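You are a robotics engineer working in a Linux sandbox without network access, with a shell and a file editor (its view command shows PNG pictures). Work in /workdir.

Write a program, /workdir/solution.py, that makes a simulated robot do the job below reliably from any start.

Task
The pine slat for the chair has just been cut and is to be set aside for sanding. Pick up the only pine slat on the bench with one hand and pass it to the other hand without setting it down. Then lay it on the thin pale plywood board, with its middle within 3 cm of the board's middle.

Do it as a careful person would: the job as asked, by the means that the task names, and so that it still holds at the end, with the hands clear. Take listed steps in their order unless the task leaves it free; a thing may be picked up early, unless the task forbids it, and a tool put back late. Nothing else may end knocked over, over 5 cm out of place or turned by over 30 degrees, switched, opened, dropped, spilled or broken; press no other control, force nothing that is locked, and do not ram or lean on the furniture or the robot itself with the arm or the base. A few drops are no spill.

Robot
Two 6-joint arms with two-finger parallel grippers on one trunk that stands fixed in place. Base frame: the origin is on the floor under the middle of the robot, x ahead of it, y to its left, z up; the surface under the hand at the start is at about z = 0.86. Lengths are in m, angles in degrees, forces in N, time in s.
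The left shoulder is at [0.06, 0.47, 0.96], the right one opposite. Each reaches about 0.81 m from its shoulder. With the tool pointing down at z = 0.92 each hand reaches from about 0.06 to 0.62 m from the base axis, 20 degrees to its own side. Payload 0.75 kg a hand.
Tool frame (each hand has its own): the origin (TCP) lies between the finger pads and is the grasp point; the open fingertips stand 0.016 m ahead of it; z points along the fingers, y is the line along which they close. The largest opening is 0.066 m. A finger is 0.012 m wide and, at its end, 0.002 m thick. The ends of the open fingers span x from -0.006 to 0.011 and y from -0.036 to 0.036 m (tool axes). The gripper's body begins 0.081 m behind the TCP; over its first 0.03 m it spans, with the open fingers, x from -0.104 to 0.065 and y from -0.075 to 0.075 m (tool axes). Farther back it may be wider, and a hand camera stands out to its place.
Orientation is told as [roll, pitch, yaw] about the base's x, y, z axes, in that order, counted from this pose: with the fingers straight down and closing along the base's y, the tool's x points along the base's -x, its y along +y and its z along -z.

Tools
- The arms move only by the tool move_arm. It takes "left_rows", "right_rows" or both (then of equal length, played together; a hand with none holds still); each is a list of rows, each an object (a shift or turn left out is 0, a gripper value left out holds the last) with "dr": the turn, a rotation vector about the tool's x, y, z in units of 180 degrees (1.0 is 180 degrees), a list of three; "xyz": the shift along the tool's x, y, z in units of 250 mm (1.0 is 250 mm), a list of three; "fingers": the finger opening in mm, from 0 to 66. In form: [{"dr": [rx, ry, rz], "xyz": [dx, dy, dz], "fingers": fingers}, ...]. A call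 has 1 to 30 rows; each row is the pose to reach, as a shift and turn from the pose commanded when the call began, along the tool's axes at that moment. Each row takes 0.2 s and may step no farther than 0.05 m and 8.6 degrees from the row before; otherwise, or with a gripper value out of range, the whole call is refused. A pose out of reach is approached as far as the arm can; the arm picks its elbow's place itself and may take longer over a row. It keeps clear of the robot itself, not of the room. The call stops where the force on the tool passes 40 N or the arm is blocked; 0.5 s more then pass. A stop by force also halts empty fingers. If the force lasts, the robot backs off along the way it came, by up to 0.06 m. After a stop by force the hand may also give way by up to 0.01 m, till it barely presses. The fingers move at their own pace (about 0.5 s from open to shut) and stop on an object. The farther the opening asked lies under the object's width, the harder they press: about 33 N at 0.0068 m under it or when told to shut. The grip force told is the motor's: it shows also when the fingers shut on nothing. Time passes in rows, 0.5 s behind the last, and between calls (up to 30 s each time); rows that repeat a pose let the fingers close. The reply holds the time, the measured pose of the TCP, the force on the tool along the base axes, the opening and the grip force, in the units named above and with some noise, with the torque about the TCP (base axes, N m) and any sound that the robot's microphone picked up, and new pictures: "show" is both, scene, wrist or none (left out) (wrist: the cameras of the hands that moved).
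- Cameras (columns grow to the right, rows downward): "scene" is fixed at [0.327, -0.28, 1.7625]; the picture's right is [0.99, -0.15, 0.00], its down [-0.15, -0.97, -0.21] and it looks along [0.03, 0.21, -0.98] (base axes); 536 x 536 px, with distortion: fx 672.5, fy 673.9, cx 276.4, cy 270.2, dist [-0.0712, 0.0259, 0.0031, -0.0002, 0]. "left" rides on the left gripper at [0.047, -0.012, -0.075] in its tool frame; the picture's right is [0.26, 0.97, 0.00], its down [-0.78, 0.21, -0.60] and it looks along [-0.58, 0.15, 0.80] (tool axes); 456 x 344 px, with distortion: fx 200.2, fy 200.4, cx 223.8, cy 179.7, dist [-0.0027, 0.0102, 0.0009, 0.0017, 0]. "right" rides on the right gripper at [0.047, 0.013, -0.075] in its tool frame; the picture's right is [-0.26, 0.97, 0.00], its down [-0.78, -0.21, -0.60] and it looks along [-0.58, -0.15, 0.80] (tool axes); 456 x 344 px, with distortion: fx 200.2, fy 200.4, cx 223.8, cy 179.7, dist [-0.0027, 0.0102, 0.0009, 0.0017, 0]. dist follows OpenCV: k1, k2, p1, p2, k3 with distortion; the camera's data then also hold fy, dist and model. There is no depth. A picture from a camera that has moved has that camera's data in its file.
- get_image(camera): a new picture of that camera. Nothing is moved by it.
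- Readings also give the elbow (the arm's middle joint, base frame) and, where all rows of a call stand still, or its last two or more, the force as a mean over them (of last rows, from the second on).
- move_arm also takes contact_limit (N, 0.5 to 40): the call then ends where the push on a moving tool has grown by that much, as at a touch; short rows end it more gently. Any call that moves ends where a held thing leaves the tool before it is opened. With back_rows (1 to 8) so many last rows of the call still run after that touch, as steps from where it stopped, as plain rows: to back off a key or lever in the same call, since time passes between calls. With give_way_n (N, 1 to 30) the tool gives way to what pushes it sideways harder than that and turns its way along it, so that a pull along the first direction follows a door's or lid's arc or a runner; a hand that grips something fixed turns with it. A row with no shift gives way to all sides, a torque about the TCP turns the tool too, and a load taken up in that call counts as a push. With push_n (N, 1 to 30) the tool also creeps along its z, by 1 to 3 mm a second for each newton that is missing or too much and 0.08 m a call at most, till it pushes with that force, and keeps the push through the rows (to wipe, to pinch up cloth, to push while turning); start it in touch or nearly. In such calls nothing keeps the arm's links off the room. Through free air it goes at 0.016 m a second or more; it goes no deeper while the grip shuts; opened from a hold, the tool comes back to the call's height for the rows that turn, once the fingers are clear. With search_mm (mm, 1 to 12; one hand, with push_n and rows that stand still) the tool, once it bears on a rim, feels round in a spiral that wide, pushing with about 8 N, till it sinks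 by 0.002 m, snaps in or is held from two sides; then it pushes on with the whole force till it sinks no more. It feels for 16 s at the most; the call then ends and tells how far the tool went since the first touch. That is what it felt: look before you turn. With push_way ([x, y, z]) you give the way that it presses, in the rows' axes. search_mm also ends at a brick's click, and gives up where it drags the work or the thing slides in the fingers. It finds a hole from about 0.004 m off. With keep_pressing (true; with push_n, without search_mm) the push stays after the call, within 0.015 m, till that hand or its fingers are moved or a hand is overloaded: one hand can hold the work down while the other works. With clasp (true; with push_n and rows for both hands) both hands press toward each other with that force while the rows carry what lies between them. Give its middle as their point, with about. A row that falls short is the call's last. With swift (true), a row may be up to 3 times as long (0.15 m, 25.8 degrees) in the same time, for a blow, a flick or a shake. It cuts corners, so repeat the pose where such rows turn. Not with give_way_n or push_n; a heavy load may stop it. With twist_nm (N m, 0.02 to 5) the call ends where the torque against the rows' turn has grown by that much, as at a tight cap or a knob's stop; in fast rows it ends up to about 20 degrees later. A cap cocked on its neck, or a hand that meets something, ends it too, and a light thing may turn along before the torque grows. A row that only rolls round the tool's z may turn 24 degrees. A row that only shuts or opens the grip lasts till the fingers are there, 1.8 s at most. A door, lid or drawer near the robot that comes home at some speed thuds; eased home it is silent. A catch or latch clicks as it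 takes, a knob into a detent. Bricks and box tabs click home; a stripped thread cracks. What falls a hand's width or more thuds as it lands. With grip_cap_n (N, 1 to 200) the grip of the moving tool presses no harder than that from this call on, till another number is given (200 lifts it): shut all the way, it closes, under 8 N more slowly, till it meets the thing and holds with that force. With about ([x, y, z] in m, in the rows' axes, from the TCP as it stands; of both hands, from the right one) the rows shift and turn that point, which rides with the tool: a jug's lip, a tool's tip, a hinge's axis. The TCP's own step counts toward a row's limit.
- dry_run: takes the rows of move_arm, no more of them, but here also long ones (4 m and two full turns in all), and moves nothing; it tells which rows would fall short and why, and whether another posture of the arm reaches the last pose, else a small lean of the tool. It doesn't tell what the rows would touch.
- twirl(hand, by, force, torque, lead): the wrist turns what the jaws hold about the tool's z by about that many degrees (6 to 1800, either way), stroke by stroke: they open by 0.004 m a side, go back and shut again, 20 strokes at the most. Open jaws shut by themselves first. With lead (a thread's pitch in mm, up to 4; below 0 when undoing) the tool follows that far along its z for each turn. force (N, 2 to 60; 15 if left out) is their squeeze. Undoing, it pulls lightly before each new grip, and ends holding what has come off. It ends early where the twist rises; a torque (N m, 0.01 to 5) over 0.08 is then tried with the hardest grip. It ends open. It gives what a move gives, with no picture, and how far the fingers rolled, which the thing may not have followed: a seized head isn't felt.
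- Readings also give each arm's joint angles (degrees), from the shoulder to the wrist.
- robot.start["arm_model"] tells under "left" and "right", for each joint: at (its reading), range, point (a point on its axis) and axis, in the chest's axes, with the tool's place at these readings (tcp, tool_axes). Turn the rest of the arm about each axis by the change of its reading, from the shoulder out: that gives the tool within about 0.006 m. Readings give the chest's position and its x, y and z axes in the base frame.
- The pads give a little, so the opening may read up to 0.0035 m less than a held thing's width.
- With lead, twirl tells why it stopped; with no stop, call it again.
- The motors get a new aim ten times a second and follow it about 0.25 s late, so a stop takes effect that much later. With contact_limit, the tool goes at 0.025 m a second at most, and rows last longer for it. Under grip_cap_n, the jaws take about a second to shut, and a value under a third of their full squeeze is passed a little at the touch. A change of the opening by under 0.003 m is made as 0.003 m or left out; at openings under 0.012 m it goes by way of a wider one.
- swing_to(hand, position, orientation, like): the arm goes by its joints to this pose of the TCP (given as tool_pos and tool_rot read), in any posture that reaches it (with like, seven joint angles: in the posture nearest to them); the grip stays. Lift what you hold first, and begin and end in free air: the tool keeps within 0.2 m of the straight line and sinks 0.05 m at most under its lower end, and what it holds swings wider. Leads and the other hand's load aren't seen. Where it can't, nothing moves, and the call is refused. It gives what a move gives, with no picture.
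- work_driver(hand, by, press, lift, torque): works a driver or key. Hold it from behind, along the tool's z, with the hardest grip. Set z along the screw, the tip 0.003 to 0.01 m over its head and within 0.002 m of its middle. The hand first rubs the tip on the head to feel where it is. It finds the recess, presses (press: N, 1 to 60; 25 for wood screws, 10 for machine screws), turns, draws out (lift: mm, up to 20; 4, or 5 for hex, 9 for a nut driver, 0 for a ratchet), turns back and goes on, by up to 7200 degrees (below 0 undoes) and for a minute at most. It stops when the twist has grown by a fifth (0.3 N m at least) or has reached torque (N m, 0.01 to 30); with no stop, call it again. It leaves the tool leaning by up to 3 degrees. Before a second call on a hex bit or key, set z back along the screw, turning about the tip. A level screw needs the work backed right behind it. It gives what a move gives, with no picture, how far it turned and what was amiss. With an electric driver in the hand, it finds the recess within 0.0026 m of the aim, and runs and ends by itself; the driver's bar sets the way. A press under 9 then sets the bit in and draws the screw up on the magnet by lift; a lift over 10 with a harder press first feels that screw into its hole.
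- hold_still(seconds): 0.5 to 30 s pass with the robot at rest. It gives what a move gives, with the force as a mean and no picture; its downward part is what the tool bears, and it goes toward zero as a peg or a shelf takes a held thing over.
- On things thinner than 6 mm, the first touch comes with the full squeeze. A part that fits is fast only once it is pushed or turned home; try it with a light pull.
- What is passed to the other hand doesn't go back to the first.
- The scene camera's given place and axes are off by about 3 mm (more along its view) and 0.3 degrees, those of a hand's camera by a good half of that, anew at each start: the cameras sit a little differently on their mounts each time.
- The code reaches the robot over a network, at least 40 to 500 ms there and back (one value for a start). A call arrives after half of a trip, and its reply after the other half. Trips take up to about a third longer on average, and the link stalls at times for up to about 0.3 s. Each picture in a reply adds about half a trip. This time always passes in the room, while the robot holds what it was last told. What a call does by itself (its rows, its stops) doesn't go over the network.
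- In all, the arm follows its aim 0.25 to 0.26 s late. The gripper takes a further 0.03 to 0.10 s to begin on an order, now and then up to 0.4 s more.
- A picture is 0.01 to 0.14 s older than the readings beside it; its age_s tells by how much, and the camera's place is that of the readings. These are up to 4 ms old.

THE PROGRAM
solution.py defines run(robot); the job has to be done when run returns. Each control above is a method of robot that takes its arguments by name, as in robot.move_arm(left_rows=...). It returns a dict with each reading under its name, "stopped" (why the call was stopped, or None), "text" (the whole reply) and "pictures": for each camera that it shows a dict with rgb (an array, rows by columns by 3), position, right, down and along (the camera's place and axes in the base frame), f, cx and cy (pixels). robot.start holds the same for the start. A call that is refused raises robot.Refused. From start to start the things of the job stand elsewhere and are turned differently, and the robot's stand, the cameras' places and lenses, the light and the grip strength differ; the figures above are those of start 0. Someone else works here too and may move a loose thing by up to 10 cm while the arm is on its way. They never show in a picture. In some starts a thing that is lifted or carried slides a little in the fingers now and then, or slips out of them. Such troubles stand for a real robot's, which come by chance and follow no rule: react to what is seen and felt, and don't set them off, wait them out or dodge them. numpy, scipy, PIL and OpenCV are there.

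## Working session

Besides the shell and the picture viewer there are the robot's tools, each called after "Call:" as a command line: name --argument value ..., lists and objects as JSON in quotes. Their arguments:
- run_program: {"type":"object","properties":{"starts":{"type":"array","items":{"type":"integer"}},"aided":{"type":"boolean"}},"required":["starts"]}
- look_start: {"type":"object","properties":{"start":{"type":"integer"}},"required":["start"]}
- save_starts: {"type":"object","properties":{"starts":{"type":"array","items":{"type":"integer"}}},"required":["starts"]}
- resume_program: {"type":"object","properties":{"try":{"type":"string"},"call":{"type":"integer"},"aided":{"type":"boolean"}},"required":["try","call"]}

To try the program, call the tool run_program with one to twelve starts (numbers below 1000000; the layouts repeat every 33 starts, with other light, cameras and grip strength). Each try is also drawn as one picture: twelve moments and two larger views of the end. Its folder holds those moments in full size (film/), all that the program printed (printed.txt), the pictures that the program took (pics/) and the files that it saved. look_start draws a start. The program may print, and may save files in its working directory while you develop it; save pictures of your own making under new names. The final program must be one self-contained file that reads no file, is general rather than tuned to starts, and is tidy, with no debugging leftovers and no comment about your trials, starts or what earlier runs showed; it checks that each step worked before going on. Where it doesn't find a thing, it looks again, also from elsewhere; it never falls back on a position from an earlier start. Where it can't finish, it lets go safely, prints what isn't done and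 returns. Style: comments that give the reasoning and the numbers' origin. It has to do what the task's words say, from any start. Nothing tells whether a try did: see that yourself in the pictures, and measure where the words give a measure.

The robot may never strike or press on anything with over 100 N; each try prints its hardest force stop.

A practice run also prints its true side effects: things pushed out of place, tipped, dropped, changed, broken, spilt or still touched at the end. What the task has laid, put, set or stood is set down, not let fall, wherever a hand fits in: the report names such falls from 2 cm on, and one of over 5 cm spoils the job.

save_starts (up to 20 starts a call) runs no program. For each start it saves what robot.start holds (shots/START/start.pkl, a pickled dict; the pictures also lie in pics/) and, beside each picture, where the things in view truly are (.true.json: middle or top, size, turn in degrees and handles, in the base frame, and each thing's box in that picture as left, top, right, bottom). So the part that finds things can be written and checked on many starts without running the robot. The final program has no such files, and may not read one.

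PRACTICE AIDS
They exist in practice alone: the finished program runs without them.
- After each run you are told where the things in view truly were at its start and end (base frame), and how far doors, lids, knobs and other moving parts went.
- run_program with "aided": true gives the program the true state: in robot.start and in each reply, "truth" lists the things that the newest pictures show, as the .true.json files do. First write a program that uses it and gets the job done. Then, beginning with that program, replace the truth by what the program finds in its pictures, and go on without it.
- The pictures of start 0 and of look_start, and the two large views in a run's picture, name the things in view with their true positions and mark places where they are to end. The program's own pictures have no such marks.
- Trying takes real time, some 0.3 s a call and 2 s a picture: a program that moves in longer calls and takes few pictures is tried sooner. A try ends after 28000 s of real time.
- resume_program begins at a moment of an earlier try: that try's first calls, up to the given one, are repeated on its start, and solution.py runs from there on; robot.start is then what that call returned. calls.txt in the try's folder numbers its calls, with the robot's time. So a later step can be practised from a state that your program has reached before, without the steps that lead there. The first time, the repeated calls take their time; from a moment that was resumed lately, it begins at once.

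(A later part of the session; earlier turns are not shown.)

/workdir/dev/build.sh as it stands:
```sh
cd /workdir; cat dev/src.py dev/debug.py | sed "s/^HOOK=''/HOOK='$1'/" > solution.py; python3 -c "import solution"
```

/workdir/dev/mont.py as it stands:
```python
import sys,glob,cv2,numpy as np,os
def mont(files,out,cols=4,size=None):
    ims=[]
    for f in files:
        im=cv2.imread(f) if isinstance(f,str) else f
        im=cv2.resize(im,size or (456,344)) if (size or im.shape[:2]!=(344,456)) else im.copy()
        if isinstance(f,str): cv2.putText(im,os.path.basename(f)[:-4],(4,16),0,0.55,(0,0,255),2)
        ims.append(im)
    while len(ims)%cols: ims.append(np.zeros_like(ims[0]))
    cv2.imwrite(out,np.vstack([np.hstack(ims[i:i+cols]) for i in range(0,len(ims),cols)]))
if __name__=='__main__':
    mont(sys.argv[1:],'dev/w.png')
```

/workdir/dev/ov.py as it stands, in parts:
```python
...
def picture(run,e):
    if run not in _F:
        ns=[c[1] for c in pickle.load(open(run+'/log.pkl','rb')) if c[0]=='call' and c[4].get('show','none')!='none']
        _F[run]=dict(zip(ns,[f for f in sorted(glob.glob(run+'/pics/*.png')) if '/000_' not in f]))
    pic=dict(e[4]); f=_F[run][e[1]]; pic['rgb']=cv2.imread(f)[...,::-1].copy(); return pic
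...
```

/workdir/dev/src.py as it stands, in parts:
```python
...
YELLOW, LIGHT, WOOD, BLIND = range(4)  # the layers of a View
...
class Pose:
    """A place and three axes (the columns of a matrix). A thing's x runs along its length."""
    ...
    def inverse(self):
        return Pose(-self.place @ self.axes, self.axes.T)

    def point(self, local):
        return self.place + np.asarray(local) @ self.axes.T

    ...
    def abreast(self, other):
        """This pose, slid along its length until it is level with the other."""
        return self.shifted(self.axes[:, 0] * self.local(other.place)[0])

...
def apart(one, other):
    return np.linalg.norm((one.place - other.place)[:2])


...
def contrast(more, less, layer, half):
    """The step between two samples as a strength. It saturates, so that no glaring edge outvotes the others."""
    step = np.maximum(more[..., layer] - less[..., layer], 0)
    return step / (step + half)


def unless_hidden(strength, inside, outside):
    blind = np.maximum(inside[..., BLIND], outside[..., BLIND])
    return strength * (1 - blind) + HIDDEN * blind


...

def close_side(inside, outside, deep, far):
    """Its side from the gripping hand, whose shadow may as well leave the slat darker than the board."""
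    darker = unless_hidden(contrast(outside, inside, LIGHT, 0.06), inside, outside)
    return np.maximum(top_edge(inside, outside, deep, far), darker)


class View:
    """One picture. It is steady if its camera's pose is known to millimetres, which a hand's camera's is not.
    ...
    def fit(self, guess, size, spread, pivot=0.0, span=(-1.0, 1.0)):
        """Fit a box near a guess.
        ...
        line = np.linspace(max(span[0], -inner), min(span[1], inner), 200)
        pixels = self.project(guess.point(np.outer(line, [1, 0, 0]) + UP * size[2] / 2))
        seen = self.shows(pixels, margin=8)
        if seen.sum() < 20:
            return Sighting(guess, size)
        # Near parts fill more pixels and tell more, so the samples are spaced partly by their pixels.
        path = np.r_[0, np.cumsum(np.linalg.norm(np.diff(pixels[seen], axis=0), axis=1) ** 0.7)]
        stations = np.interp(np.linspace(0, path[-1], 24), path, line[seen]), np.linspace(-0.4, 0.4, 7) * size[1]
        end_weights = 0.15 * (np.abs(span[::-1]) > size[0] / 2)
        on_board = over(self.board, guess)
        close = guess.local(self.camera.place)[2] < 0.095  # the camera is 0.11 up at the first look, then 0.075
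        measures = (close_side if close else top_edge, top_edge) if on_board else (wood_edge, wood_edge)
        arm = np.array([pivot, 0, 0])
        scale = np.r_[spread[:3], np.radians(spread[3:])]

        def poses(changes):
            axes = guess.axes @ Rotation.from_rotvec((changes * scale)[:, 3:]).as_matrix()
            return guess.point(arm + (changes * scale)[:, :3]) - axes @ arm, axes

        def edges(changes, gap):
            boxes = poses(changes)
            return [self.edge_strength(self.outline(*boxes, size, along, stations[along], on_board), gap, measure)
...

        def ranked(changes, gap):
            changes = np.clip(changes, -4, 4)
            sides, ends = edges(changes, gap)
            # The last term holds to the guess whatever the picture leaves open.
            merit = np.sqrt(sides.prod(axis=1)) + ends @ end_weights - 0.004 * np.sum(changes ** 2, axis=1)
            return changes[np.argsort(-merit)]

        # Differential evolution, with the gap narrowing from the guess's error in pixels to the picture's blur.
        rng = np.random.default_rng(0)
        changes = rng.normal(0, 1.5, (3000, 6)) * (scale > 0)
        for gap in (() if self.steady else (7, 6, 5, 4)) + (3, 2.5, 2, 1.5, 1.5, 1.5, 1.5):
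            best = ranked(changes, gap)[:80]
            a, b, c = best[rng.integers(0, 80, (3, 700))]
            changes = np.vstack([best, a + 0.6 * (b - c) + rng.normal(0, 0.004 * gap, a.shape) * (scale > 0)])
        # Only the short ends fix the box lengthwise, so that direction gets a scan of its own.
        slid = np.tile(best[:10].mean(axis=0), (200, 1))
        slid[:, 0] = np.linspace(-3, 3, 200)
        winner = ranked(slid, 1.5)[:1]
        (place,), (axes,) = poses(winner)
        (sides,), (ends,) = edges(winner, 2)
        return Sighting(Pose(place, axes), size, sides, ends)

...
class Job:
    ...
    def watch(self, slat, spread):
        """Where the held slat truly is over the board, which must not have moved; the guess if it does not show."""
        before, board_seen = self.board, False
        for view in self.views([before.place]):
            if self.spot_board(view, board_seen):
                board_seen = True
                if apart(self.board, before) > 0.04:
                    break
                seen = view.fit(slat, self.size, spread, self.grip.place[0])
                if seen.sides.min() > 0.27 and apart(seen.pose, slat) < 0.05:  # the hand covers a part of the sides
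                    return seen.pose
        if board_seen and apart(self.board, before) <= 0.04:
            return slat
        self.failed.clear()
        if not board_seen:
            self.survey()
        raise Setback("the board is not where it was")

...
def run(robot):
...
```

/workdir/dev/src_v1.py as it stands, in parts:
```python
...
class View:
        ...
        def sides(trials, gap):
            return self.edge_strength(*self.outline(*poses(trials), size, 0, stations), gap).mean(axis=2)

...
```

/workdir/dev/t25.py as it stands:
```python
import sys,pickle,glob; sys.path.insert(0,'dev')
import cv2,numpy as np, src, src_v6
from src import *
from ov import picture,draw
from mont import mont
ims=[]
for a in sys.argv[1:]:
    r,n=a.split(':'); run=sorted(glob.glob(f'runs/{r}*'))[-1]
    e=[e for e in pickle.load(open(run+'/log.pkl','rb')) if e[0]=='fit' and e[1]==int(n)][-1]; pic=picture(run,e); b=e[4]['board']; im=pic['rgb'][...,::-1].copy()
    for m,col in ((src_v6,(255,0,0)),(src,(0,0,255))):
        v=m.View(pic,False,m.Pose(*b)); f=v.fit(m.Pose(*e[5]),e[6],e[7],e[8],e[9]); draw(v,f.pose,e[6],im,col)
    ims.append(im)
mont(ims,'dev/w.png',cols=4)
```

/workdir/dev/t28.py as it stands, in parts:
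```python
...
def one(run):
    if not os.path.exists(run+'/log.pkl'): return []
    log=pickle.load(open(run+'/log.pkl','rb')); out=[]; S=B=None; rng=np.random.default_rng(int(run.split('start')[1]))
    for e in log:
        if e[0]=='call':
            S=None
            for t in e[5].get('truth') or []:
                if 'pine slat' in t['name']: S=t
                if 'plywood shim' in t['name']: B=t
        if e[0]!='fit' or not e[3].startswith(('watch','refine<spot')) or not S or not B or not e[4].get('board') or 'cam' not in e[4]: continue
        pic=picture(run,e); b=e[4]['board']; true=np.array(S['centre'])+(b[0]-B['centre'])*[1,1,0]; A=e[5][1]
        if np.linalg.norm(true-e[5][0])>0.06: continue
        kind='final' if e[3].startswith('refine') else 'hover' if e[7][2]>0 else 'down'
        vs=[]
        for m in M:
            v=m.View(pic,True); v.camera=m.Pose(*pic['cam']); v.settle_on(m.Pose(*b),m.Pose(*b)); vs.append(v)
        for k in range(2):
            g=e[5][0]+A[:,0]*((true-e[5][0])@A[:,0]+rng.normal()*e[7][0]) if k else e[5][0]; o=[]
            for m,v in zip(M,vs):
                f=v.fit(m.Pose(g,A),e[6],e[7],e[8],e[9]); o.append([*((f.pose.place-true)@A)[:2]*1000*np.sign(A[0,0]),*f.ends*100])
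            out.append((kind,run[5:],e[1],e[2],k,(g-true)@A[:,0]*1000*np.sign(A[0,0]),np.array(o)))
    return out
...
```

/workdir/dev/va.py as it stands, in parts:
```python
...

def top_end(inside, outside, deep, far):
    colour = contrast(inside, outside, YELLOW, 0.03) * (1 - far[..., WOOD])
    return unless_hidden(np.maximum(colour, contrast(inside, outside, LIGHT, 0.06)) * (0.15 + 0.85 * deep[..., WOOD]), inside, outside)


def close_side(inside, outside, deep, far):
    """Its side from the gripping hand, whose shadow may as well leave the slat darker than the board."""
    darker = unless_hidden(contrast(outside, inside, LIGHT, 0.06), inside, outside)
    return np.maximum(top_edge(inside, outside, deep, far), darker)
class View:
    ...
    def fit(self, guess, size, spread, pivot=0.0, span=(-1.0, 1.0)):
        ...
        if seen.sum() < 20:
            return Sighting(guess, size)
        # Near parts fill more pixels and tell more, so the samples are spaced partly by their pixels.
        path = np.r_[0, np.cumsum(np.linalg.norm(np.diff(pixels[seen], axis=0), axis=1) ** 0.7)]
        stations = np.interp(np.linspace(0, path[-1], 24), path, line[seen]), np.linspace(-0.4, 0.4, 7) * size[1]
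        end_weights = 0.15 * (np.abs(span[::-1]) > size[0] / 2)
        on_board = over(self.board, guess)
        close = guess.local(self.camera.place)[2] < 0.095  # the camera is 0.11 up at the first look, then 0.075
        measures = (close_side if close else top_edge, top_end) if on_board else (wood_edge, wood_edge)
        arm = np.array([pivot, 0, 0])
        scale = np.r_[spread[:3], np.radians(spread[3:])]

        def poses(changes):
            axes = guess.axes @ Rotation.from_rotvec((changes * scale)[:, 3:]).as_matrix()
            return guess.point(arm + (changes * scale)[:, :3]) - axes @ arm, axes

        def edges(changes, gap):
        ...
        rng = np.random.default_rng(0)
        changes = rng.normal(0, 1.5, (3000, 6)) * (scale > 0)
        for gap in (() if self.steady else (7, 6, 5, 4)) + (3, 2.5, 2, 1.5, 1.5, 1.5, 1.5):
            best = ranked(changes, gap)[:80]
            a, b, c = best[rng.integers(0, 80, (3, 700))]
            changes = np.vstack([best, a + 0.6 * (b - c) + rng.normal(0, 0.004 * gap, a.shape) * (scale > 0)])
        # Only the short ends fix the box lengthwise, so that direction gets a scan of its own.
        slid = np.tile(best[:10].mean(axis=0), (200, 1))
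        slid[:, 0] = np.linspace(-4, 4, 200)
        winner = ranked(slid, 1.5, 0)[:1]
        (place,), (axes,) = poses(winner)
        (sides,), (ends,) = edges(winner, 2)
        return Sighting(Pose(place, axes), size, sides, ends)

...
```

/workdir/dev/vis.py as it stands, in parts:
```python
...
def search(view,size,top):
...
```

```bash
cd /workdir && python3 - <<'EOF'
s=open('dev/src.py').read()
def rep(a,b):
    global s
    assert s.count(a)==1,(s.count(a),a)
    s=s.replace(a,b)
rep("""def close_side(""","""def top_end(inside, outside, deep, far):
    \"\"\"Its end, which has to have wood inside: the shade of a thing beyond the board must not pass for it.\"\"\"
    colour = contrast(inside, outside, YELLOW, 0.03) * (1 - far[..., WOOD])
    step = np.maximum(colour, contrast(inside, outside, LIGHT, 0.06))
    return unless_hidden(step * (0.15 + 0.85 * deep[..., WOOD]), inside, outside)


def close_side(""")
rep("else top_edge, top_edge) if","else top_edge, top_end) if")
rep("""            axes = guess.axes @ Rotation.from_rotvec((changes * scale)[:, 3:]).as_matrix()
            return guess.point(arm + (changes * scale)[:, :3]) - axes @ arm, axes
""","""            shifts, spins = np.hsplit(changes * scale, 2)
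            axes = guess.axes @ Rotation.from_rotvec(spins).as_matrix()
            return guess.point(shifts * [0, 1, 1] + [pivot, 0, 0]) + axes[..., 0] * (shifts[:, :1] - pivot), axes
""")
rep("""        arm = np.array([pivot, 0, 0])
""","")
rep("""        end_weights = 0.15 * (np.abs(span[::-1]) > size[0] / 2)
""","""        ends_count = np.abs(span[::-1]) > size[0] / 2
""")
rep("""        def ranked(changes, gap):
""","""        def ranked(changes, gap, side_weight=1.0, end_weight=0.15):
""")
rep("""            # The last term holds to the guess whatever the picture leaves open.
            merit = np.sqrt(sides.prod(axis=1)) + ends @ end_weights - 0.004 * np.sum(changes ** 2, axis=1)
            return changes[np.argsort(-merit)]
""","""            merit = side_weight * np.sqrt(sides.prod(axis=1)) + end_weight * (ends @ ends_count)
            merit -= 0.004 * np.sum(changes ** 2, axis=1)  # holds to the guess whatever the picture leaves open
            return changes[np.argsort(-merit)]
""")
rep("""        slid[:, 0] = np.linspace(-3, 3, 200)
        winner = ranked(slid, 1.5)[:1]
""","""        slid[:, 0] = np.linspace(-4, 4, 200)
        winner = ranked(slid, 1.5, side_weight=0.0, end_weight=0.3)[:1]
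""")
rep("""                seen = view.fit(slat, self.size, spread, self.grip.place[0])
                if seen.sides.min() > 0.27 and apart(seen.pose, slat) < 0.05:  # the hand covers a part of the sides
""","""                # The hand covers the slat's near end and a part of its sides.
                seen = view.fit(slat, self.size, spread, self.grip.place[0], span=(-0.14, 1.0))
                if seen.sides.min() > 0.27 and apart(seen.pose, slat) < 0.05:
""")
open('dev/src.py','w').write(s)
t=open('dev/t28.py').read().replace("e[6],e[7],e[8],e[9]); o.append","e[6],e[7],e[8],(-0.14,1.0) if m.__name__=='src' and kind!='final' else e[9]); o.append")
open('dev/t28.py','w').write(t)
EOF
cat > dev/t29.py <<'EOF'
# all other logged hand-camera fits: previous source against the present one
import sys,pickle,glob,os; sys.path.insert(0,'dev')
import cv2,numpy as np
import src,src_v7
from src import *
from ov import picture
from multiprocessing import Pool
np.set_printoptions(precision=0,suppress=True,linewidth=200)
cv2.setNumThreads(1)
def one(run):
    log=pickle.load(open(run+'/log.pkl','rb')); out=[]
    for e in log:
        if e[0]!='fit' or not e[3].startswith(('take','regard')): continue
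        pic=picture(run,e); b=e[4].get('board'); F=[]
        for m in (src_v7,src):
            v=m.View(pic,False,b and m.Pose(*b)); F.append(v.fit(m.Pose(*e[5]),e[6],e[7],e[8],e[9]))
        o,f=F; S=e[3]=='take<pick' and e[7][1]>.01; d=o.pose.inverse()@(f.pose if S else f.pose.abreast(o.pose)); a=np.array([e[8],0,0]); x=(d.point(a)-a)*1000; ang=np.degrees(Rotation.from_matrix(d.axes).as_rotvec()[1:])
        out.append((e[3][:6]+('S' if S else ''),np.linalg.norm(x),np.linalg.norm(ang),f.sides.min()-o.sides.min(),f"{run[5:]} {e[1]} {e[3][:18]} old{o.sides*100}{o.ends*100} new{f.sides*100}{f.ends*100} d{x} {ang}"))
    return out
with Pool(2) as p: R=sum(p.map(one,sorted(sum((glob.glob('runs/'+g) for g in sys.argv[1].split(',')),[])),1),[])
for k in sorted({r[0] for r in R}):
    Q=[r for r in R if r[0]==k]; A=np.array([r[1:4] for r in Q]); print(k,len(Q),'mm %.1f %.1f deg %.1f %.1f'%(*np.percentile(A[:,0],[50,95]),*np.percentile(A[:,1],[50,95])),'side change %.2f %.2f %.2f'%tuple(np.percentile(A[:,2],[0,5,50])))
    for r in sorted(Q,key=lambda r:-r[1]-r[2]+50*min(r[3],0))[:4]: print('   ',r[4])
EOF
python3 dev/t28.py src 0; python3 dev/t29.py '019*,02*'
```

```text
hover 154 guess sd 13.0
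   src mean [0.4 2.1] sd [8.  4.5] >8: 31 >15: 7 max 41
down 176 guess sd 10.2
   src mean [-0.1  0.5] sd [3.6 1.8] >8: 2 >15: 1 max 15
final 42 guess sd 8.0
   src mean [ 0.  -0.2] sd [6.3 0.8] >8: 1 >15: 1 max 38
regard 176 mm 0.1 0.3 deg 0.0 0.2 side change -0.27 -0.10 -0.02
    019_start73 89 regard_grip<pick old[59. 89.][89. 48.] new[73. 62.][58.  0.] d[-5.  0.  2.] [-20.   2.]
    020_start129 14 regard_grip<pick old[59. 57.][30.  0.] new[30. 30.][58. 14.] d[-0.  1.  3.] [-3.  2.]
    022_start134 14 regard_grip<pick old[63. 63.][29.  0.] new[57. 46.][76.  0.] d[-1. -1.  4.] [-5. -1.]
    020_start133 53 regard_grip<hand_o old[80. 78.][86.  0.] new[56. 61.][92.  0.] d[ 0. -0. -0.] [-0.  0.]
take<h 107 mm 0.1 0.3 deg 0.0 0.3 side change -0.22 -0.17 -0.07
    021_start134 28 take<hand_over old[78. 42.][31.  0.] new[69. 67.][26.  0.] d[  4. -11.  48.] [4. 0.]
    024_start134 28 take<hand_over old[77. 64.][42.  0.] new[72. 43.][34.  0.] d[-0. -0.  0.] [-0. -0.]
    020_start133 60 take<hand_over old[81. 87.][1. 0.] new[59. 64.][0. 0.] d[-0.  0.  0.] [0. 0.]
    024_start148 42 take<hand_over old[80. 83.][64.  0.] new[80. 59.][62.  0.] d[ 0. -0.  0.] [0. 0.]
take<p 159 mm 0.0 0.2 deg 0.0 0.1 side change -0.12 -0.07 -0.01
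    024_start134 60 take<pick old[55. 77.][87. 32.] new[52. 74.][22.  0.] d[  0.  -2. -12.] [-2.  0.]
    020_start130 8 take<pick old[78. 80.][77.  0.] new[67. 80.][77.  0.] d[-0. -0. -0.] [0. 0.]
    020_start130 79 take<pick old[75. 74.][72.  0.] new[76. 62.][74.  0.] d[-0. -0.  0.] [-0.  0.]
    024_start134 64 take<pick old[59. 74.][88. 23.] new[64. 74.][81. 19.] d[-0. -0. -3.] [ 3. -0.]
take<pS 77 mm 0.3 17.0 deg 0.1 2.1 side change -0.05 -0.00 0.00
    020_start133 77 take<pick old[71. 85.][88. 73.] new[76. 84.][88. 56.] d[39.  0. -1.] [3. 0.]
    019_start119 63 take<pick old[68. 86.][74. 78.] new[73. 86.][75. 52.] d[32.  0. -1.] [2. 0.]
    024_start150 5 take<pick old[62. 46.][63.  4.] new[52. 40.][63. 78.] d[27.  2.  3.] [ 3. -0.]
    024_start152 56 take<pick old[71. 86.][76. 80.] new[75. 86.][77. 52.] d[29.  0. -0.] [2. 0.]
```

```bash
cd /workdir && sed -i 's/src_v6/src_v7/g; s/pic,False,m.Pose(\*b)/pic,False,b and m.Pose(*b)/' dev/t25.py && python3 dev/t25.py 020_start133:77 019_start119:63 024_start152:56 021_start134:28 019_start73:89 020_start129:14 022_start134:14 024_start134:60
```

```text
(no output)
```

View /workdir/dev/w.png

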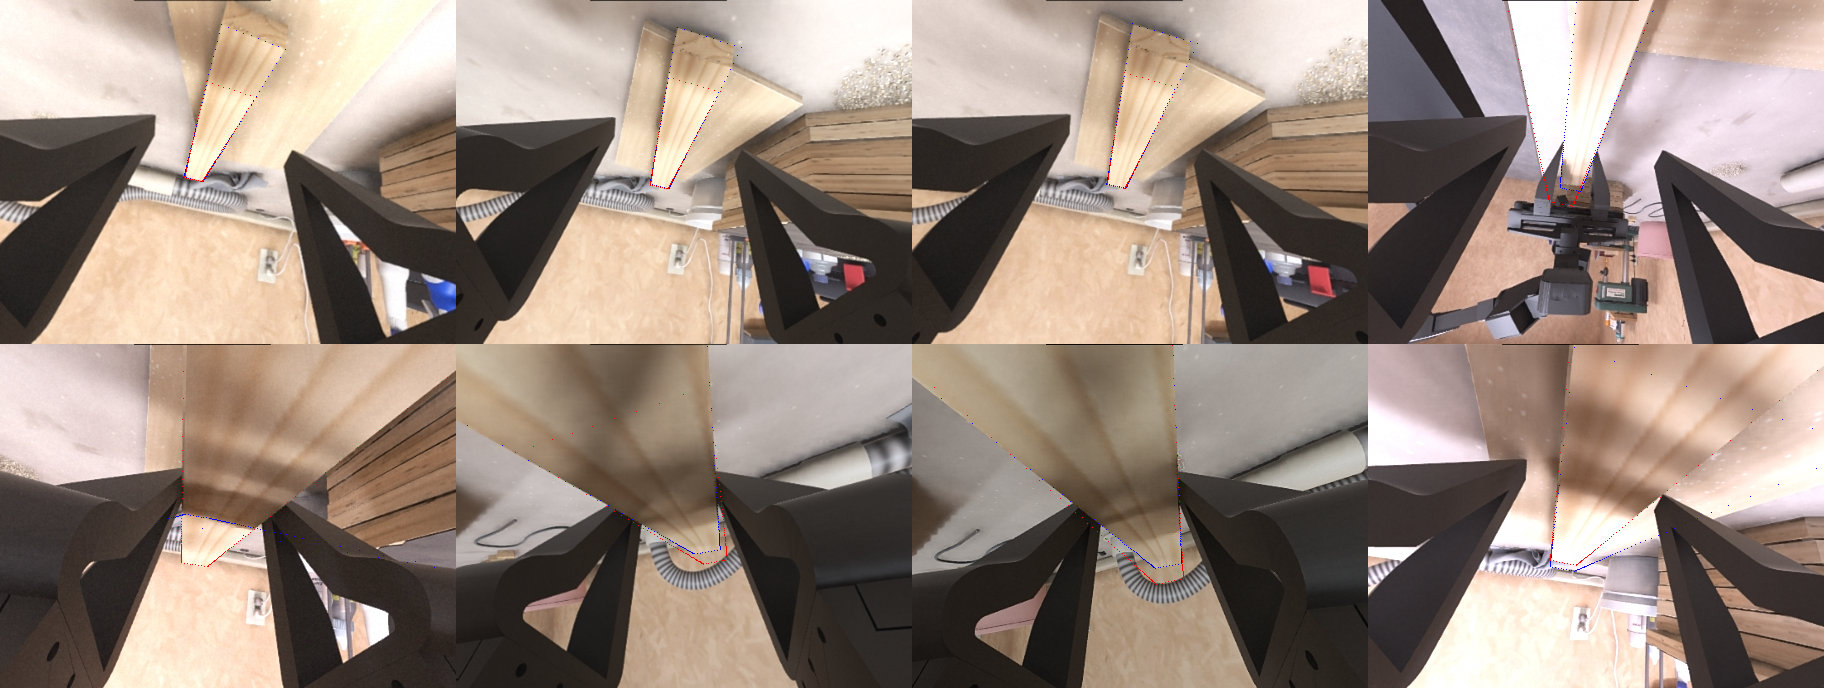

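```bash
cd /workdir && cp dev/src.py dev/vx.py && cp dev/src_v7.py dev/src.py && python3 - <<'EOF'
s=open('dev/src.py').read()
def rep(a,b):
    global s
    assert s.count(a)==1,(s.count(a),a)
    s=s.replace(a,b)
rep("""def close_side(""","""def top_end(inside, outside, deep, far):
    \"\"\"Its end from afar. Wood has to lie inside, or the shade of a thing beyond the board would pass for it.\"\"\"
    colour = contrast(inside, outside, YELLOW, 0.03) * (1 - far[..., WOOD])
    step = np.maximum(colour, contrast(inside, outside, LIGHT, 0.06))
    return unless_hidden(step * (0.15 + 0.85 * deep[..., WOOD]), inside, outside)


def close_side(""")
rep("""        measures = (close_side if close else top_edge, top_edge) if on_board else (wood_edge, wood_edge)
""","""        measures = wood_edge, wood_edge
        if on_board:
            measures = (close_side if close else top_edge), (top_end if self.steady else top_edge)
""")
rep("""        end_weights = 0.15 * (np.abs(span[::-1]) > size[0] / 2)
""","""        ends_count = np.abs(span[::-1]) > size[0] / 2
""")
rep("""        def ranked(changes, gap):
""","""        def ranked(changes, gap, side_weight=1.0, end_weight=0.15):
""")
rep("""            # The last term holds to the guess whatever the picture leaves open.
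            merit = np.sqrt(sides.prod(axis=1)) + ends @ end_weights - 0.004 * np.sum(changes ** 2, axis=1)
            return changes[np.argsort(-merit)]
""","""            merit = side_weight * np.sqrt(sides.prod(axis=1)) + end_weight * (ends @ ends_count)
            merit -= 0.004 * np.sum(changes ** 2, axis=1)  # holds to the guess whatever the picture leaves open
            return changes[np.argsort(-merit)]
""")
rep("""        # Only the short ends fix the box lengthwise, so that direction gets a scan of its own.
        slid = np.tile(best[:10].mean(axis=0), (200, 1))
        slid[:, 0] = np.linspace(-3, 3, 200)
        winner = ranked(slid, 1.5)[:1]
""","""        # Only the short ends fix the box lengthwise, so that direction gets a scan of its own. Over the board they
        # are weak, and sides that run out from under a hand would outweigh them, so there they decide alone.
        slid = np.tile(best[:10].mean(axis=0), (200, 1))
        slid[:, 0] = np.linspace(-4, 4, 200)
        winner = (ranked(slid, 1.5, 0.0, 0.3) if on_board and self.steady else ranked(slid, 1.5))[:1]
""")
rep("""                seen = view.fit(slat, self.size, spread, self.grip.place[0])
                if seen.sides.min() > 0.27 and apart(seen.pose, slat) < 0.05:  # the hand covers a part of the sides
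""","""                # The hand covers the slat's near end and a part of its sides.
                seen = view.fit(slat, self.size, spread, self.grip.place[0], span=(-0.14, 1.0))
                if seen.sides.min() > 0.27 and apart(seen.pose, slat) < 0.05:
""")
open('dev/src.py','w').write(s)
EOF
python3 dev/t28.py src 3; python3 dev/t29.py '019*,02*' | cut -c1-150; sed -n 1,40p dev/t17.py
```

```text
hover 154 guess sd 13.0
   src mean [0.3 2.1] sd [7.5 4.8] >8: 31 >15: 7 max 36
down 176 guess sd 10.2
   src mean [-0.1  0.5] sd [3.6 1.8] >8: 2 >15: 1 max 15
final 42 guess sd 8.0
   src mean [ 0.  -0.2] sd [6.3 0.8] >8: 1 >15: 1 max 38
final 024_start148 107 scene 0 g36 [38.2 -0.4  7.5 30. ]
hover 019_start98 97 right 1 g8 [36.   9.8 83.7 26. ]
hover 018_start122 34 scene 0 g-37 [-31.2   3.7  30.   26.6]
regard 176 mm 0.0 0.0 deg 0.0 0.0 side change -0.02 -0.00 -0.00
    022_start135 29 regard_grip<recove old[82. 84.][94. 19.] new[80. 88.][94. 32.] d[ 0.  0. -0.] [0. 0.]
    022_start134 92 regard_grip<pick old[67. 74.][78.  0.] new[65. 73.][78.  0.] d[ 0.  0. -0.] [0. 0.]
    019_start98 46 regard_grip<hand_o old[83. 79.][94.  0.] new[83. 78.][94.  0.] d[-0.  0.  0.] [0. 0.]
    022_start135 36 regard_grip<recove old[44. 46.][28.  0.] new[43. 46.][28.  0.] d[0. 0. 0.] [0. 0.]
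take<h 107 mm 0.0 0.1 deg 0.0 0.1 side change -0.00 -0.00 -0.00
    020_start128 68 take<hand_over old[84. 72.][52. 14.] new[84. 72.][51. 13.] d[-0.  0.  0.] [-0.  0.]
    021_start138 22 take<hand_over old[76. 78.][61.  0.] new[76. 78.][61.  0.] d[-0. -0.  0.] [-0. -0.]
    022_start143 44 take<hand_over old[78. 78.][24.  0.] new[78. 78.][23.  0.] d[ 0. -0.  0.] [0. 0.]
    024_start150 30 take<hand_over old[72. 68.][44.  0.] new[72. 68.][44.  0.] d[ 0. -0.  0.] [ 0. -0.]
take<p 159 mm 0.0 0.0 deg 0.0 0.0 side change -0.02 -0.00 -0.00
    024_start149 64 take<pick old[64. 79.][86.  0.] new[62. 80.][86.  0.] d[ 0.  0. -0.] [0. 0.]
    024_start152 58 take<pick old[71. 74.][75.  0.] new[71. 74.][75.  0.] d[0. 0. 0.] [ 0. -0.]
    024_start134 60 take<pick old[55. 77.][87. 32.] new[55. 77.][87. 34.] d[-0.  0. -0.] [0. 0.]
    024_start152 60 take<pick old[75. 78.][74.  0.] new[74. 78.][74.  0.] d[0. 0. 0.] [0. 0.]
take<pS 77 mm 0.2 0.9 deg 0.0 0.0 side change -0.01 -0.00 -0.00
    024_start152 6 take<pick old[73. 65.][69.  5.] new[70. 76.][78. 81.] d[15.  2.  0.] [0. 0.]
    019_start98 9 take<pick old[74. 74.][76.  5.] new[74. 77.][79. 82.] d[12.  1.  0.] [0. 0.]
    024_start134 6 take<pick old[70. 73.][75.  6.] new[73. 75.][77.  5.] d[8. 1. 0.] [0. 0.]
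    020_start133 34 take<pick old[65. 83.][90. 23.] new[64. 83.][90. 27.] d[ 1.  0. -0.] [0. 0.]
# redo logged survey views with the present source
import sys,pickle,glob; sys.path.insert(0,'dev')
import cv2,numpy as np
from src import *
from ov import picture
from multiprocessing import Pool
np.set_printoptions(precision=0,suppress=True,linewidth=200)
cv2.setNumThreads(1)
class R: start=None; Refused=Exception
def one(a):
    run,n=a; log=pickle.load(open(run+'/log.pkl','rb')); c=[c for c in log if c[0]=='call' and c[1]==n][0]; t=c[5]['truth']
    e=[e for e in log if e[0]=='fit' and e[1]==n][0]; scene=c[4]['show']=='scene'
    allt=[q for cc in log if cc[0]=='call' and cc[1]<=n for q in cc[5].get('truth') or []]
    ss=[q for q in allt if 'pine slat' in q['name']][-1]; bb=[q for q in allt if 'plywood shim' in q['name']][-1]
    s=level(ss['centre'],.879,ss['yaw']); job=Job(R); job.board=level(bb['centre'],.8645,bb['yaw']%180-90)
    v=View(picture(run,e),scene); ok=job.spot_board(v,True)
    old=[f for f in log if f[0]=='find' and f[1]==n and f[2][1]==0.038][0]; oq=Sighting(None,None,old[5],old[6]).quality()
    tr=open(run+'/trace.txt').read().splitlines(); before=[l for l in tr if l[:3].strip().isdigit() and int(l[:3])<n]
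    if any('regard_grip<pick' in l for l in before): job.origin=s
    last=[l for l in before if 'let_go<lay_down' in l or 'regard_grip<pick' in l]
    if last and 'lay_down' in last[-1]: job.laid=level(s.place+np.random.default_rng(n).normal(0,0.007,3),.879,s.yaw+2)
    r=job.spot_slat(v)
    return f"{run[5:]:13s} {n:3d} {'scene' if scene else 'hand '} board {ok:d} tilt{ss['tilt']} z{ss['centre'][2]} {'laid' if job.laid else 'fell' if job.origin else 'new '} oldq{oq:.2f} err{np.linalg.norm((old[4][0]-s.place)[:2])*1000:4.0f} | q{r.quality():.2f} {r.sides*100} {r.ends*100} err{s.local(r.pose.place)[:2]*1000} y{wrap(2*(r.pose.yaw-s.yaw))/2:.1f}"
J=[]
for run in sorted(sum((glob.glob('runs/'+g) for g in sys.argv[1].split(',')),[])):
    log=pickle.load(open(run+'/log.pkl','rb')); calls={c[1]:c for c in log if c[0]=='call'}
    for e in log:
        if e[0]=='find' and e[2][1]==0.038:
            s=[q for q in calls[e[1]][5].get('truth') or [] if 'pine slat' in q['name']]
            if 'all' in sys.argv or (s and s[0]['tilt']>1): J.append((run,e[1]))
with Pool(2) as p: print('\n'.join(p.map(one,J,1)))
```

```bash
cd /workdir && sed 's/^from src import \*/from src_v7 import */' dev/t17.py > dev/t17o.py && (time python3 dev/t17.py '016*,018*,019*,020*,024*' all > dev/n.txt) 2>&1 | grep real; python3 dev/t17o.py '016*,018*,019*,020*,024*' all > dev/o.txt; python3 - <<'EOF'
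import re
N=open('/workdir/dev/n.txt').read().splitlines(); O=open('/workdir/dev/o.txt').read().splitlines(); print(len(N),len(O))
def p(l):
    r=l.split('|')[1]; q=float(re.search(r'q([\d.]+)',r).group(1)); e=[float(x) for x in re.search(r'err\[(.*?)\]',r).group(1).split()]; return q,e
for n,o in zip(N,O):
    (qn,en),(qo,eo)=p(n),p(o)
    if (abs(qn-qo)>0.04 or abs(en[0]-eo[0])>4) and max(qn,qo)>0.4: print(n.split('oldq')[0],'OLD',o.split('|')[1],'NEW',n.split('|')[1])
EOF
```

```text
Still running in the background as job /tmp/bash_jobs.1000/70e9d6640a6c (pid 7467).
```

```bash
cd /workdir && cat /tmp/bash_jobs.1000/70e9d6640a6c/stdout; ls /tmp/bash_jobs.1000/70e9d6640a6c; wc -l dev/n.txt dev/o.txt; ps aux | grep t17 | head -4
```

```text
pid
stderr
stdout
waiter
0 dev/n.txt
0 total
agent     7803  0.0  0.0   4320  2680 ?        S    20:12   0:00 grep t17wc: dev/o.txt: No such file or directory
```

```bash
cd /workdir; wc -l dev/n.txt; python3 - <<'EOF'
import glob,pickle
n=0
for g in '016*,018*,019*,020*,024*'.split(','):
    for run in glob.glob('runs/'+g): n+=sum(e[0]=='find' and e[2][1]==0.038 for e in pickle.load(open(run+'/log.pkl','rb')))
print(n)
EOF
ps aux | grep t17 | cut -c1-90; which py-spy; top -bn1 | head -12
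```

```text
210 dev/n.txt
210
agent     7968  0.0  0.0   4320  2676 ?        S    20:19   0:00 grep t17
top - 20:19:11 up  4:36,  0 users,  load average: 2.15, 2.11, 2.01
Tasks: 85 total, 3 running, 82 sleep, 0 d-sleep, 0 stopped, 0 zombie
%Cpu(s): 86.0 us, 11.6 sy,  0.0 ni,  0.0 id,  0.0 wa,  0.0 hi,  0.0 si,  2.3 st 
MiB Mem :   3984.7 total,   3070.8 free,    488.6 used,    652.7 buff/cache     
MiB Swap:      0.0 total,      0.0 free,      0.0 used.   3496.1 avail Mem 

  PID USER      PR  NI    VIRT    RES    SHR S  %CPU  %MEM     TIME+ COMMAND
 7844 agent     20   0  480728 102820  22468 R 100.0   2.5   5:06.12 python3.13
 7845 agent     20   0  476684  98776  22468 R 100.0   2.4   5:03.72 python3.13
    1 root      10 -10   66892  14232  10072 S   0.0   0.3   1:10.26 process_a+
    2 root      20   0       0      0      0 S   0.0   0.0   0:00.00 kthreadd
    3 root      20   0       0      0      0 S   0.0   0.0   0:00.00 pool_work+which: no py-spy in (/usr/local/sbin:/usr/local/bin:/usr/sbin:/usr/bin:/sbin:/bin)
```

```bash
cd /workdir && python3 - <<'EOF'
import re,collections
N=open('/workdir/dev/n.txt').read().splitlines()
def p(l):
    r=l.split('|')[1]; q=float(re.search(r'q([\d.]+)',r).group(1)); e=[float(x) for x in re.search(r'err\[(.*?)\]',r).group(1).split()]; return q,e
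C=collections.Counter()
for n in N:
    q,e=p(n); k=(n[18:23],n.split('oldq')[0].split()[-1]); bad=max(map(abs,e))>20
    C[k,'clear' if q>.58 else 'likely' if q>.42 else 'none','BAD' if bad else 'ok']+=1
    if bad and q>.42: print(n)
for k in sorted(C): print(k,C[k])
EOF
```

```text
018_start73    33 hand  board 0 tilt0 z0.87 new  oldq0.45 err 126 | q0.45 [71. 33.] [69. 22.] err[-68. 106.] y39.8
020_start128   42 hand  board 0 tilt3 z0.877 fell oldq0.48 err  41 | q0.48 [56. 73.] [72.  0.] err[-41.  -2.] y2.9
020_start128   44 hand  board 0 tilt3 z0.877 fell oldq0.45 err 182 | q0.45 [74. 21.] [76. 46.] err[180. -22.] y-55.2
020_start128   46 hand  board 0 tilt3 z0.877 fell oldq0.49 err  91 | q0.49 [28. 71.] [47. 73.] err[-90.  -2.] y5.8
020_start130   67 hand  board 1 tilt3 z0.877 fell oldq0.43 err  97 | q0.43 [52. 70.] [49.  0.] err[93.  0.] y-1.1
020_start130   69 hand  board 1 tilt3 z0.877 fell oldq0.49 err  52 | q0.45 [69. 52.] [ 0. 61.] err[88.  0.] y1.4
020_start133   31 hand  board 1 tilt3 z0.877 fell oldq0.62 err  87 | q0.45 [59. 69.] [13. 37.] err[87. -2.] y0.6
020_start133   40 hand  board 1 tilt3 z0.877 fell oldq0.61 err  83 | q0.44 [56. 72.] [12. 38.] err[82.  1.] y-1.4
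(('hand ', 'fell'), 'clear', 'ok') 1
(('hand ', 'fell'), 'likely', 'BAD') 7
(('hand ', 'fell'), 'likely', 'ok') 9
(('hand ', 'fell'), 'none', 'BAD') 12
(('hand ', 'fell'), 'none', 'ok') 1
(('hand ', 'laid'), 'clear', 'ok') 5
(('hand ', 'laid'), 'likely', 'ok') 2
(('hand ', 'laid'), 'none', 'BAD') 1
(('hand ', 'new'), 'clear', 'ok') 17
(('hand ', 'new'), 'likely', 'BAD') 1
(('hand ', 'new'), 'likely', 'ok') 7
(('hand ', 'new'), 'none', 'BAD') 22
(('hand ', 'new'), 'none', 'ok') 6
(('scene', 'fell'), 'clear', 'ok') 20
(('scene', 'fell'), 'none', 'ok') 1
(('scene', 'laid'), 'clear', 'ok') 26
(('scene', 'laid'), 'likely', 'ok') 25
(('scene', 'laid'), 'none', 'ok') 2
(('scene', 'new'), 'clear', 'ok') 32
(('scene', 'new'), 'likely', 'ok') 11
(('scene', 'new'), 'none', 'ok') 2
```

```bash
cd /workdir && cat /tmp/bash_jobs.1000/70e9d6640a6c/stdout | cut -c1-190; grep "scene" dev/n.txt | grep laid | awk -F'|' '{print $1,$2}' | sed 's/board.*laid//' | sort -k7 | awk '{ if ($0 ~ /q0\.[1-4][0-9] \[/) print }' | cut -c1-130
```

```text
real	21m16.263s
210 210
016_start25    48 scene board 1 tilt0 z0.879 laid  OLD  q0.70 [85. 50.] [75. 85.] err[-3.  1.] y-0.7 NEW  q0.55 [85. 50.] [27. 57.] err[-0.  0.] y-0.8
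016_start25    55 scene board 1 tilt0 z0.879 laid  OLD  q0.69 [83. 50.] [74. 86.] err[-3.  1.] y-0.7 NEW  q0.54 [83. 48.] [28. 54.] err[0. 2.] y-0.5
016_start25    62 scene board 1 tilt0 z0.879 laid  OLD  q0.70 [85. 50.] [76. 85.] err[-3.  1.] y-0.7 NEW  q0.55 [85. 50.] [28. 54.] err[0. 0.] y-0.8
016_start25    71 scene board 1 tilt0 z0.879 laid  OLD  q0.70 [85. 51.] [75. 85.] err[-3.  0.] y-0.7 NEW  q0.55 [85. 50.] [27. 55.] err[-0.  0.] y-0.7
016_start25    78 scene board 1 tilt0 z0.879 laid  OLD  q0.71 [85. 50.] [82. 85.] err[-3.  0.] y-0.8 NEW  q0.55 [85. 49.] [28. 57.] err[0. 0.] y-0.9
016_start25    87 scene board 1 tilt0 z0.879 laid  OLD  q0.70 [85. 51.] [75. 85.] err[-3.  1.] y-0.7 NEW  q0.55 [85. 50.] [27. 56.] err[0. 0.] y-0.8
016_start25    96 scene board 1 tilt0 z0.879 laid  OLD  q0.69 [85. 50.] [73. 85.] err[-3.  0.] y-0.7 NEW  q0.55 [85. 50.] [27. 56.] err[-0.  0.] y-0.7
018_start25    61 scene board 1 tilt0 z0.879 laid  OLD  q0.71 [83. 53.] [81. 83.] err[-1. -1.] y-0.6 NEW  q0.53 [52. 84.] [44. 27.] err[ 3. -1.] y0.0
018_start25    86 scene board 1 tilt0 z0.879 laid  OLD  q0.72 [83. 53.] [84. 82.] err[-3. -1.] y-0.4 NEW  q0.54 [83. 51.] [25. 53.] err[-0. -1.] y-0.6
018_start73   100 scene board 1 tilt0 z0.879 laid  OLD  q0.49 [43. 81.] [36. 30.] err[-32.  -0.] y0.3 NEW  q0.41 [45. 84.] [34.  7.] err[-6.  1.] y-0.0
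018_start98    78 hand  board 1 tilt0 z0.879 laid  OLD  q0.60 [83. 36.] [84. 65.] err[0. 0.] y0.3 NEW  q0.53 [83. 35.] [39. 65.] err[1. 0.] y1.1
019_start119   60 scene board 1 tilt0 z0.879 laid  OLD  q0.63 [85. 67.] [65. 30.] err[-2.  1.] y0.3 NEW  q0.63 [68. 83.] [47. 43.] err[-8. -0.] y-1.0
019_start25    60 scene board 1 tilt0 z0.879 laid  OLD  q0.68 [86. 49.] [82. 69.] err[-3. -1.] y0.1 NEW  q0.53 [49. 87.] [41. 30.] err[-1. -1.] y-0.1
019_start25    87 scene board 1 tilt0 z0.879 laid  OLD  q0.66 [86. 49.] [53. 86.] err[-2. -0.] y0.1 NEW  q0.55 [86. 49.] [29. 53.] err[-1. -0.] y0.0
019_start73    16 hand  board 1 tilt0 z0.87 new   OLD  q0.39 [76. 17.] [78. 28.] err[1. 1.] y0.9 NEW  q0.45 [78. 26.] [78. 27.] err[-0. -1.] y0.7
019_start73    76 scene board 1 tilt0 z0.879 laid  OLD  q0.50 [42. 80.] [45. 30.] err[-32.   0.] y0.8 NEW  q0.40 [41. 85.] [33.  5.] err[-7.  2.] y-0.3
020_start128   28 hand  board 1 tilt3 z0.877 fell  OLD  q0.43 [44. 67.] [79.  0.] err[84.  4.] y-0.0 NEW  q0.31 [43. 64.] [12.  0.] err[88.  5.] y0.3
020_start128   29 hand  board 1 tilt3 z0.877 fell  OLD  q0.45 [48. 65.] [81.  0.] err[94.  3.] y0.2 NEW  q0.37 [45. 53.] [ 9. 44.] err[145.   1.] y-1.2
020_start128   39 hand  board 1 tilt3 z0.877 fell  OLD  q0.43 [46. 64.] [72.  0.] err[118.   2.] y-1.0 NEW  q0.39 [44. 55.] [13. 46.] err[144.   3.] y-0.1
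020_start128   40 hand  board 1 tilt3 z0.877 fell  OLD  q0.44 [48. 65.] [81.  0.] err[92.  3.] y0.3 NEW  q0.37 [44. 53.] [ 9. 47.] err[145.   1.] y-0.9
020_start130   69 hand  board 1 tilt3 z0.877 fell  OLD  q0.49 [52. 82.] [80.  0.] err[46. -0.] y0.9 NEW  q0.45 [69. 52.] [ 0. 61.] err[88.  0.] y1.4
020_start131   61 hand  board 1 tilt3 z0.877 fell  OLD  q0.51 [60. 68.] [16. 63.] err[86.  0.] y-1.5 NEW  q0.44 [72. 70.] [ 0. 30.] err[16.  2.] y-1.9
020_start131   63 hand  board 1 tilt3 z0.877 fell  OLD  q0.51 [66. 69.] [12. 72.] err[56.  1.] y-1.5 NEW  q0.43 [74. 63.] [ 0. 31.] err[15.  2.] y-1.4
020_start132   84 scene board 1 tilt0 z0.879 laid  OLD  q0.56 [81. 72.] [90. 10.] err[21. -0.] y-0.3 NEW  q0.63 [83. 71.] [61. 30.] err[ 5. -0.] y-0.3
020_start133   31 hand  board 1 tilt3 z0.877 fell  OLD  q0.61 [59. 72.] [84. 35.] err[85. -3.] y0.4 NEW  q0.45 [59. 69.] [13. 37.] err[87. -2.] y0.6
020_start133   40 hand  board 1 tilt3 z0.877 fell  OLD  q0.61 [56. 72.] [82. 40.] err[83.  1.] y-1.3 NEW  q0.44 [56. 72.] [12. 38.] err[82.  1.] y-1.4
020_start73    27 hand  board 1 tilt3 z0.876 fell  OLD  q0.47 [45. 68.] [34. 34.] err[101.   2.] y1.7 NEW  q0.37 [45. 67.] [ 8. 27.] err[100.   2.] y1.1
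020_start73    29 hand  board 1 tilt3 z0.876 fell  OLD  q0.41 [38. 73.] [18. 35.] err[83.  4.] y2.0 NEW  q0.35 [36. 73.] [ 5. 26.] err[82.  4.] y2.0
020_start73    37 hand  board 1 tilt3 z0.876 fell  OLD  q0.43 [32. 42.] [82. 40.] err[74. 16.] y13.4 NEW  q0.37 [36. 76.] [24. 14.] err[64.  0.] y4.0
020_start98    67 hand  board 1 tilt0 z0.879 fell  OLD  q0.60 [47. 84.] [34. 86.] err[11.  5.] y-1.1 NEW  q0.58 [49. 85.] [70. 30.] err[1. 5.] y-1.3
020_start98    69 hand  board 1 tilt0 z0.879 fell  OLD  q0.49 [50. 52.] [29. 70.] err[15. 56.] y6.0 NEW  q0.45 [25. 84.] [61. 30.] err[4. 3.] y-2.0
020_start98    71 hand  board 1 tilt0 z0.879 fell  OLD  q0.46 [47. 41.] [32. 81.] err[ 6. 61.] y6.9 NEW  q0.37 [45. 33.] [41. 30.] err[-5. 68.] y13.3
020_start98   106 hand  board 1 tilt0 z0.879 laid  OLD  q0.49 [68. 60.] [ 0. 84.] err[ 6. 62.] y1.0 NEW  q0.42 [69. 61.] [30.  2.] err[23. 62.] y1.4
019_start73    76 scene  oldq0.50 err  32   q0.40 [41. 85.] [33.  5.] err[-7.  2.] y-0.3
018_start73   100 scene  oldq0.49 err  33   q0.41 [45. 84.] [34.  7.] err[-6.  1.] y-0.0
019_start73   120 scene  oldq0.46 err   3   q0.45 [84. 44.] [ 6. 65.] err[-3.  1.] y-0.5
018_start73   151 scene  oldq0.54 err   4   q0.47 [84. 44.] [ 7. 77.] err[-1.  1.] y-0.1
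016_start112   50 scene  oldq0.35 err   1   q0.47 [84. 51.] [ 5. 56.] err[-3.  1.] y-0.8
```

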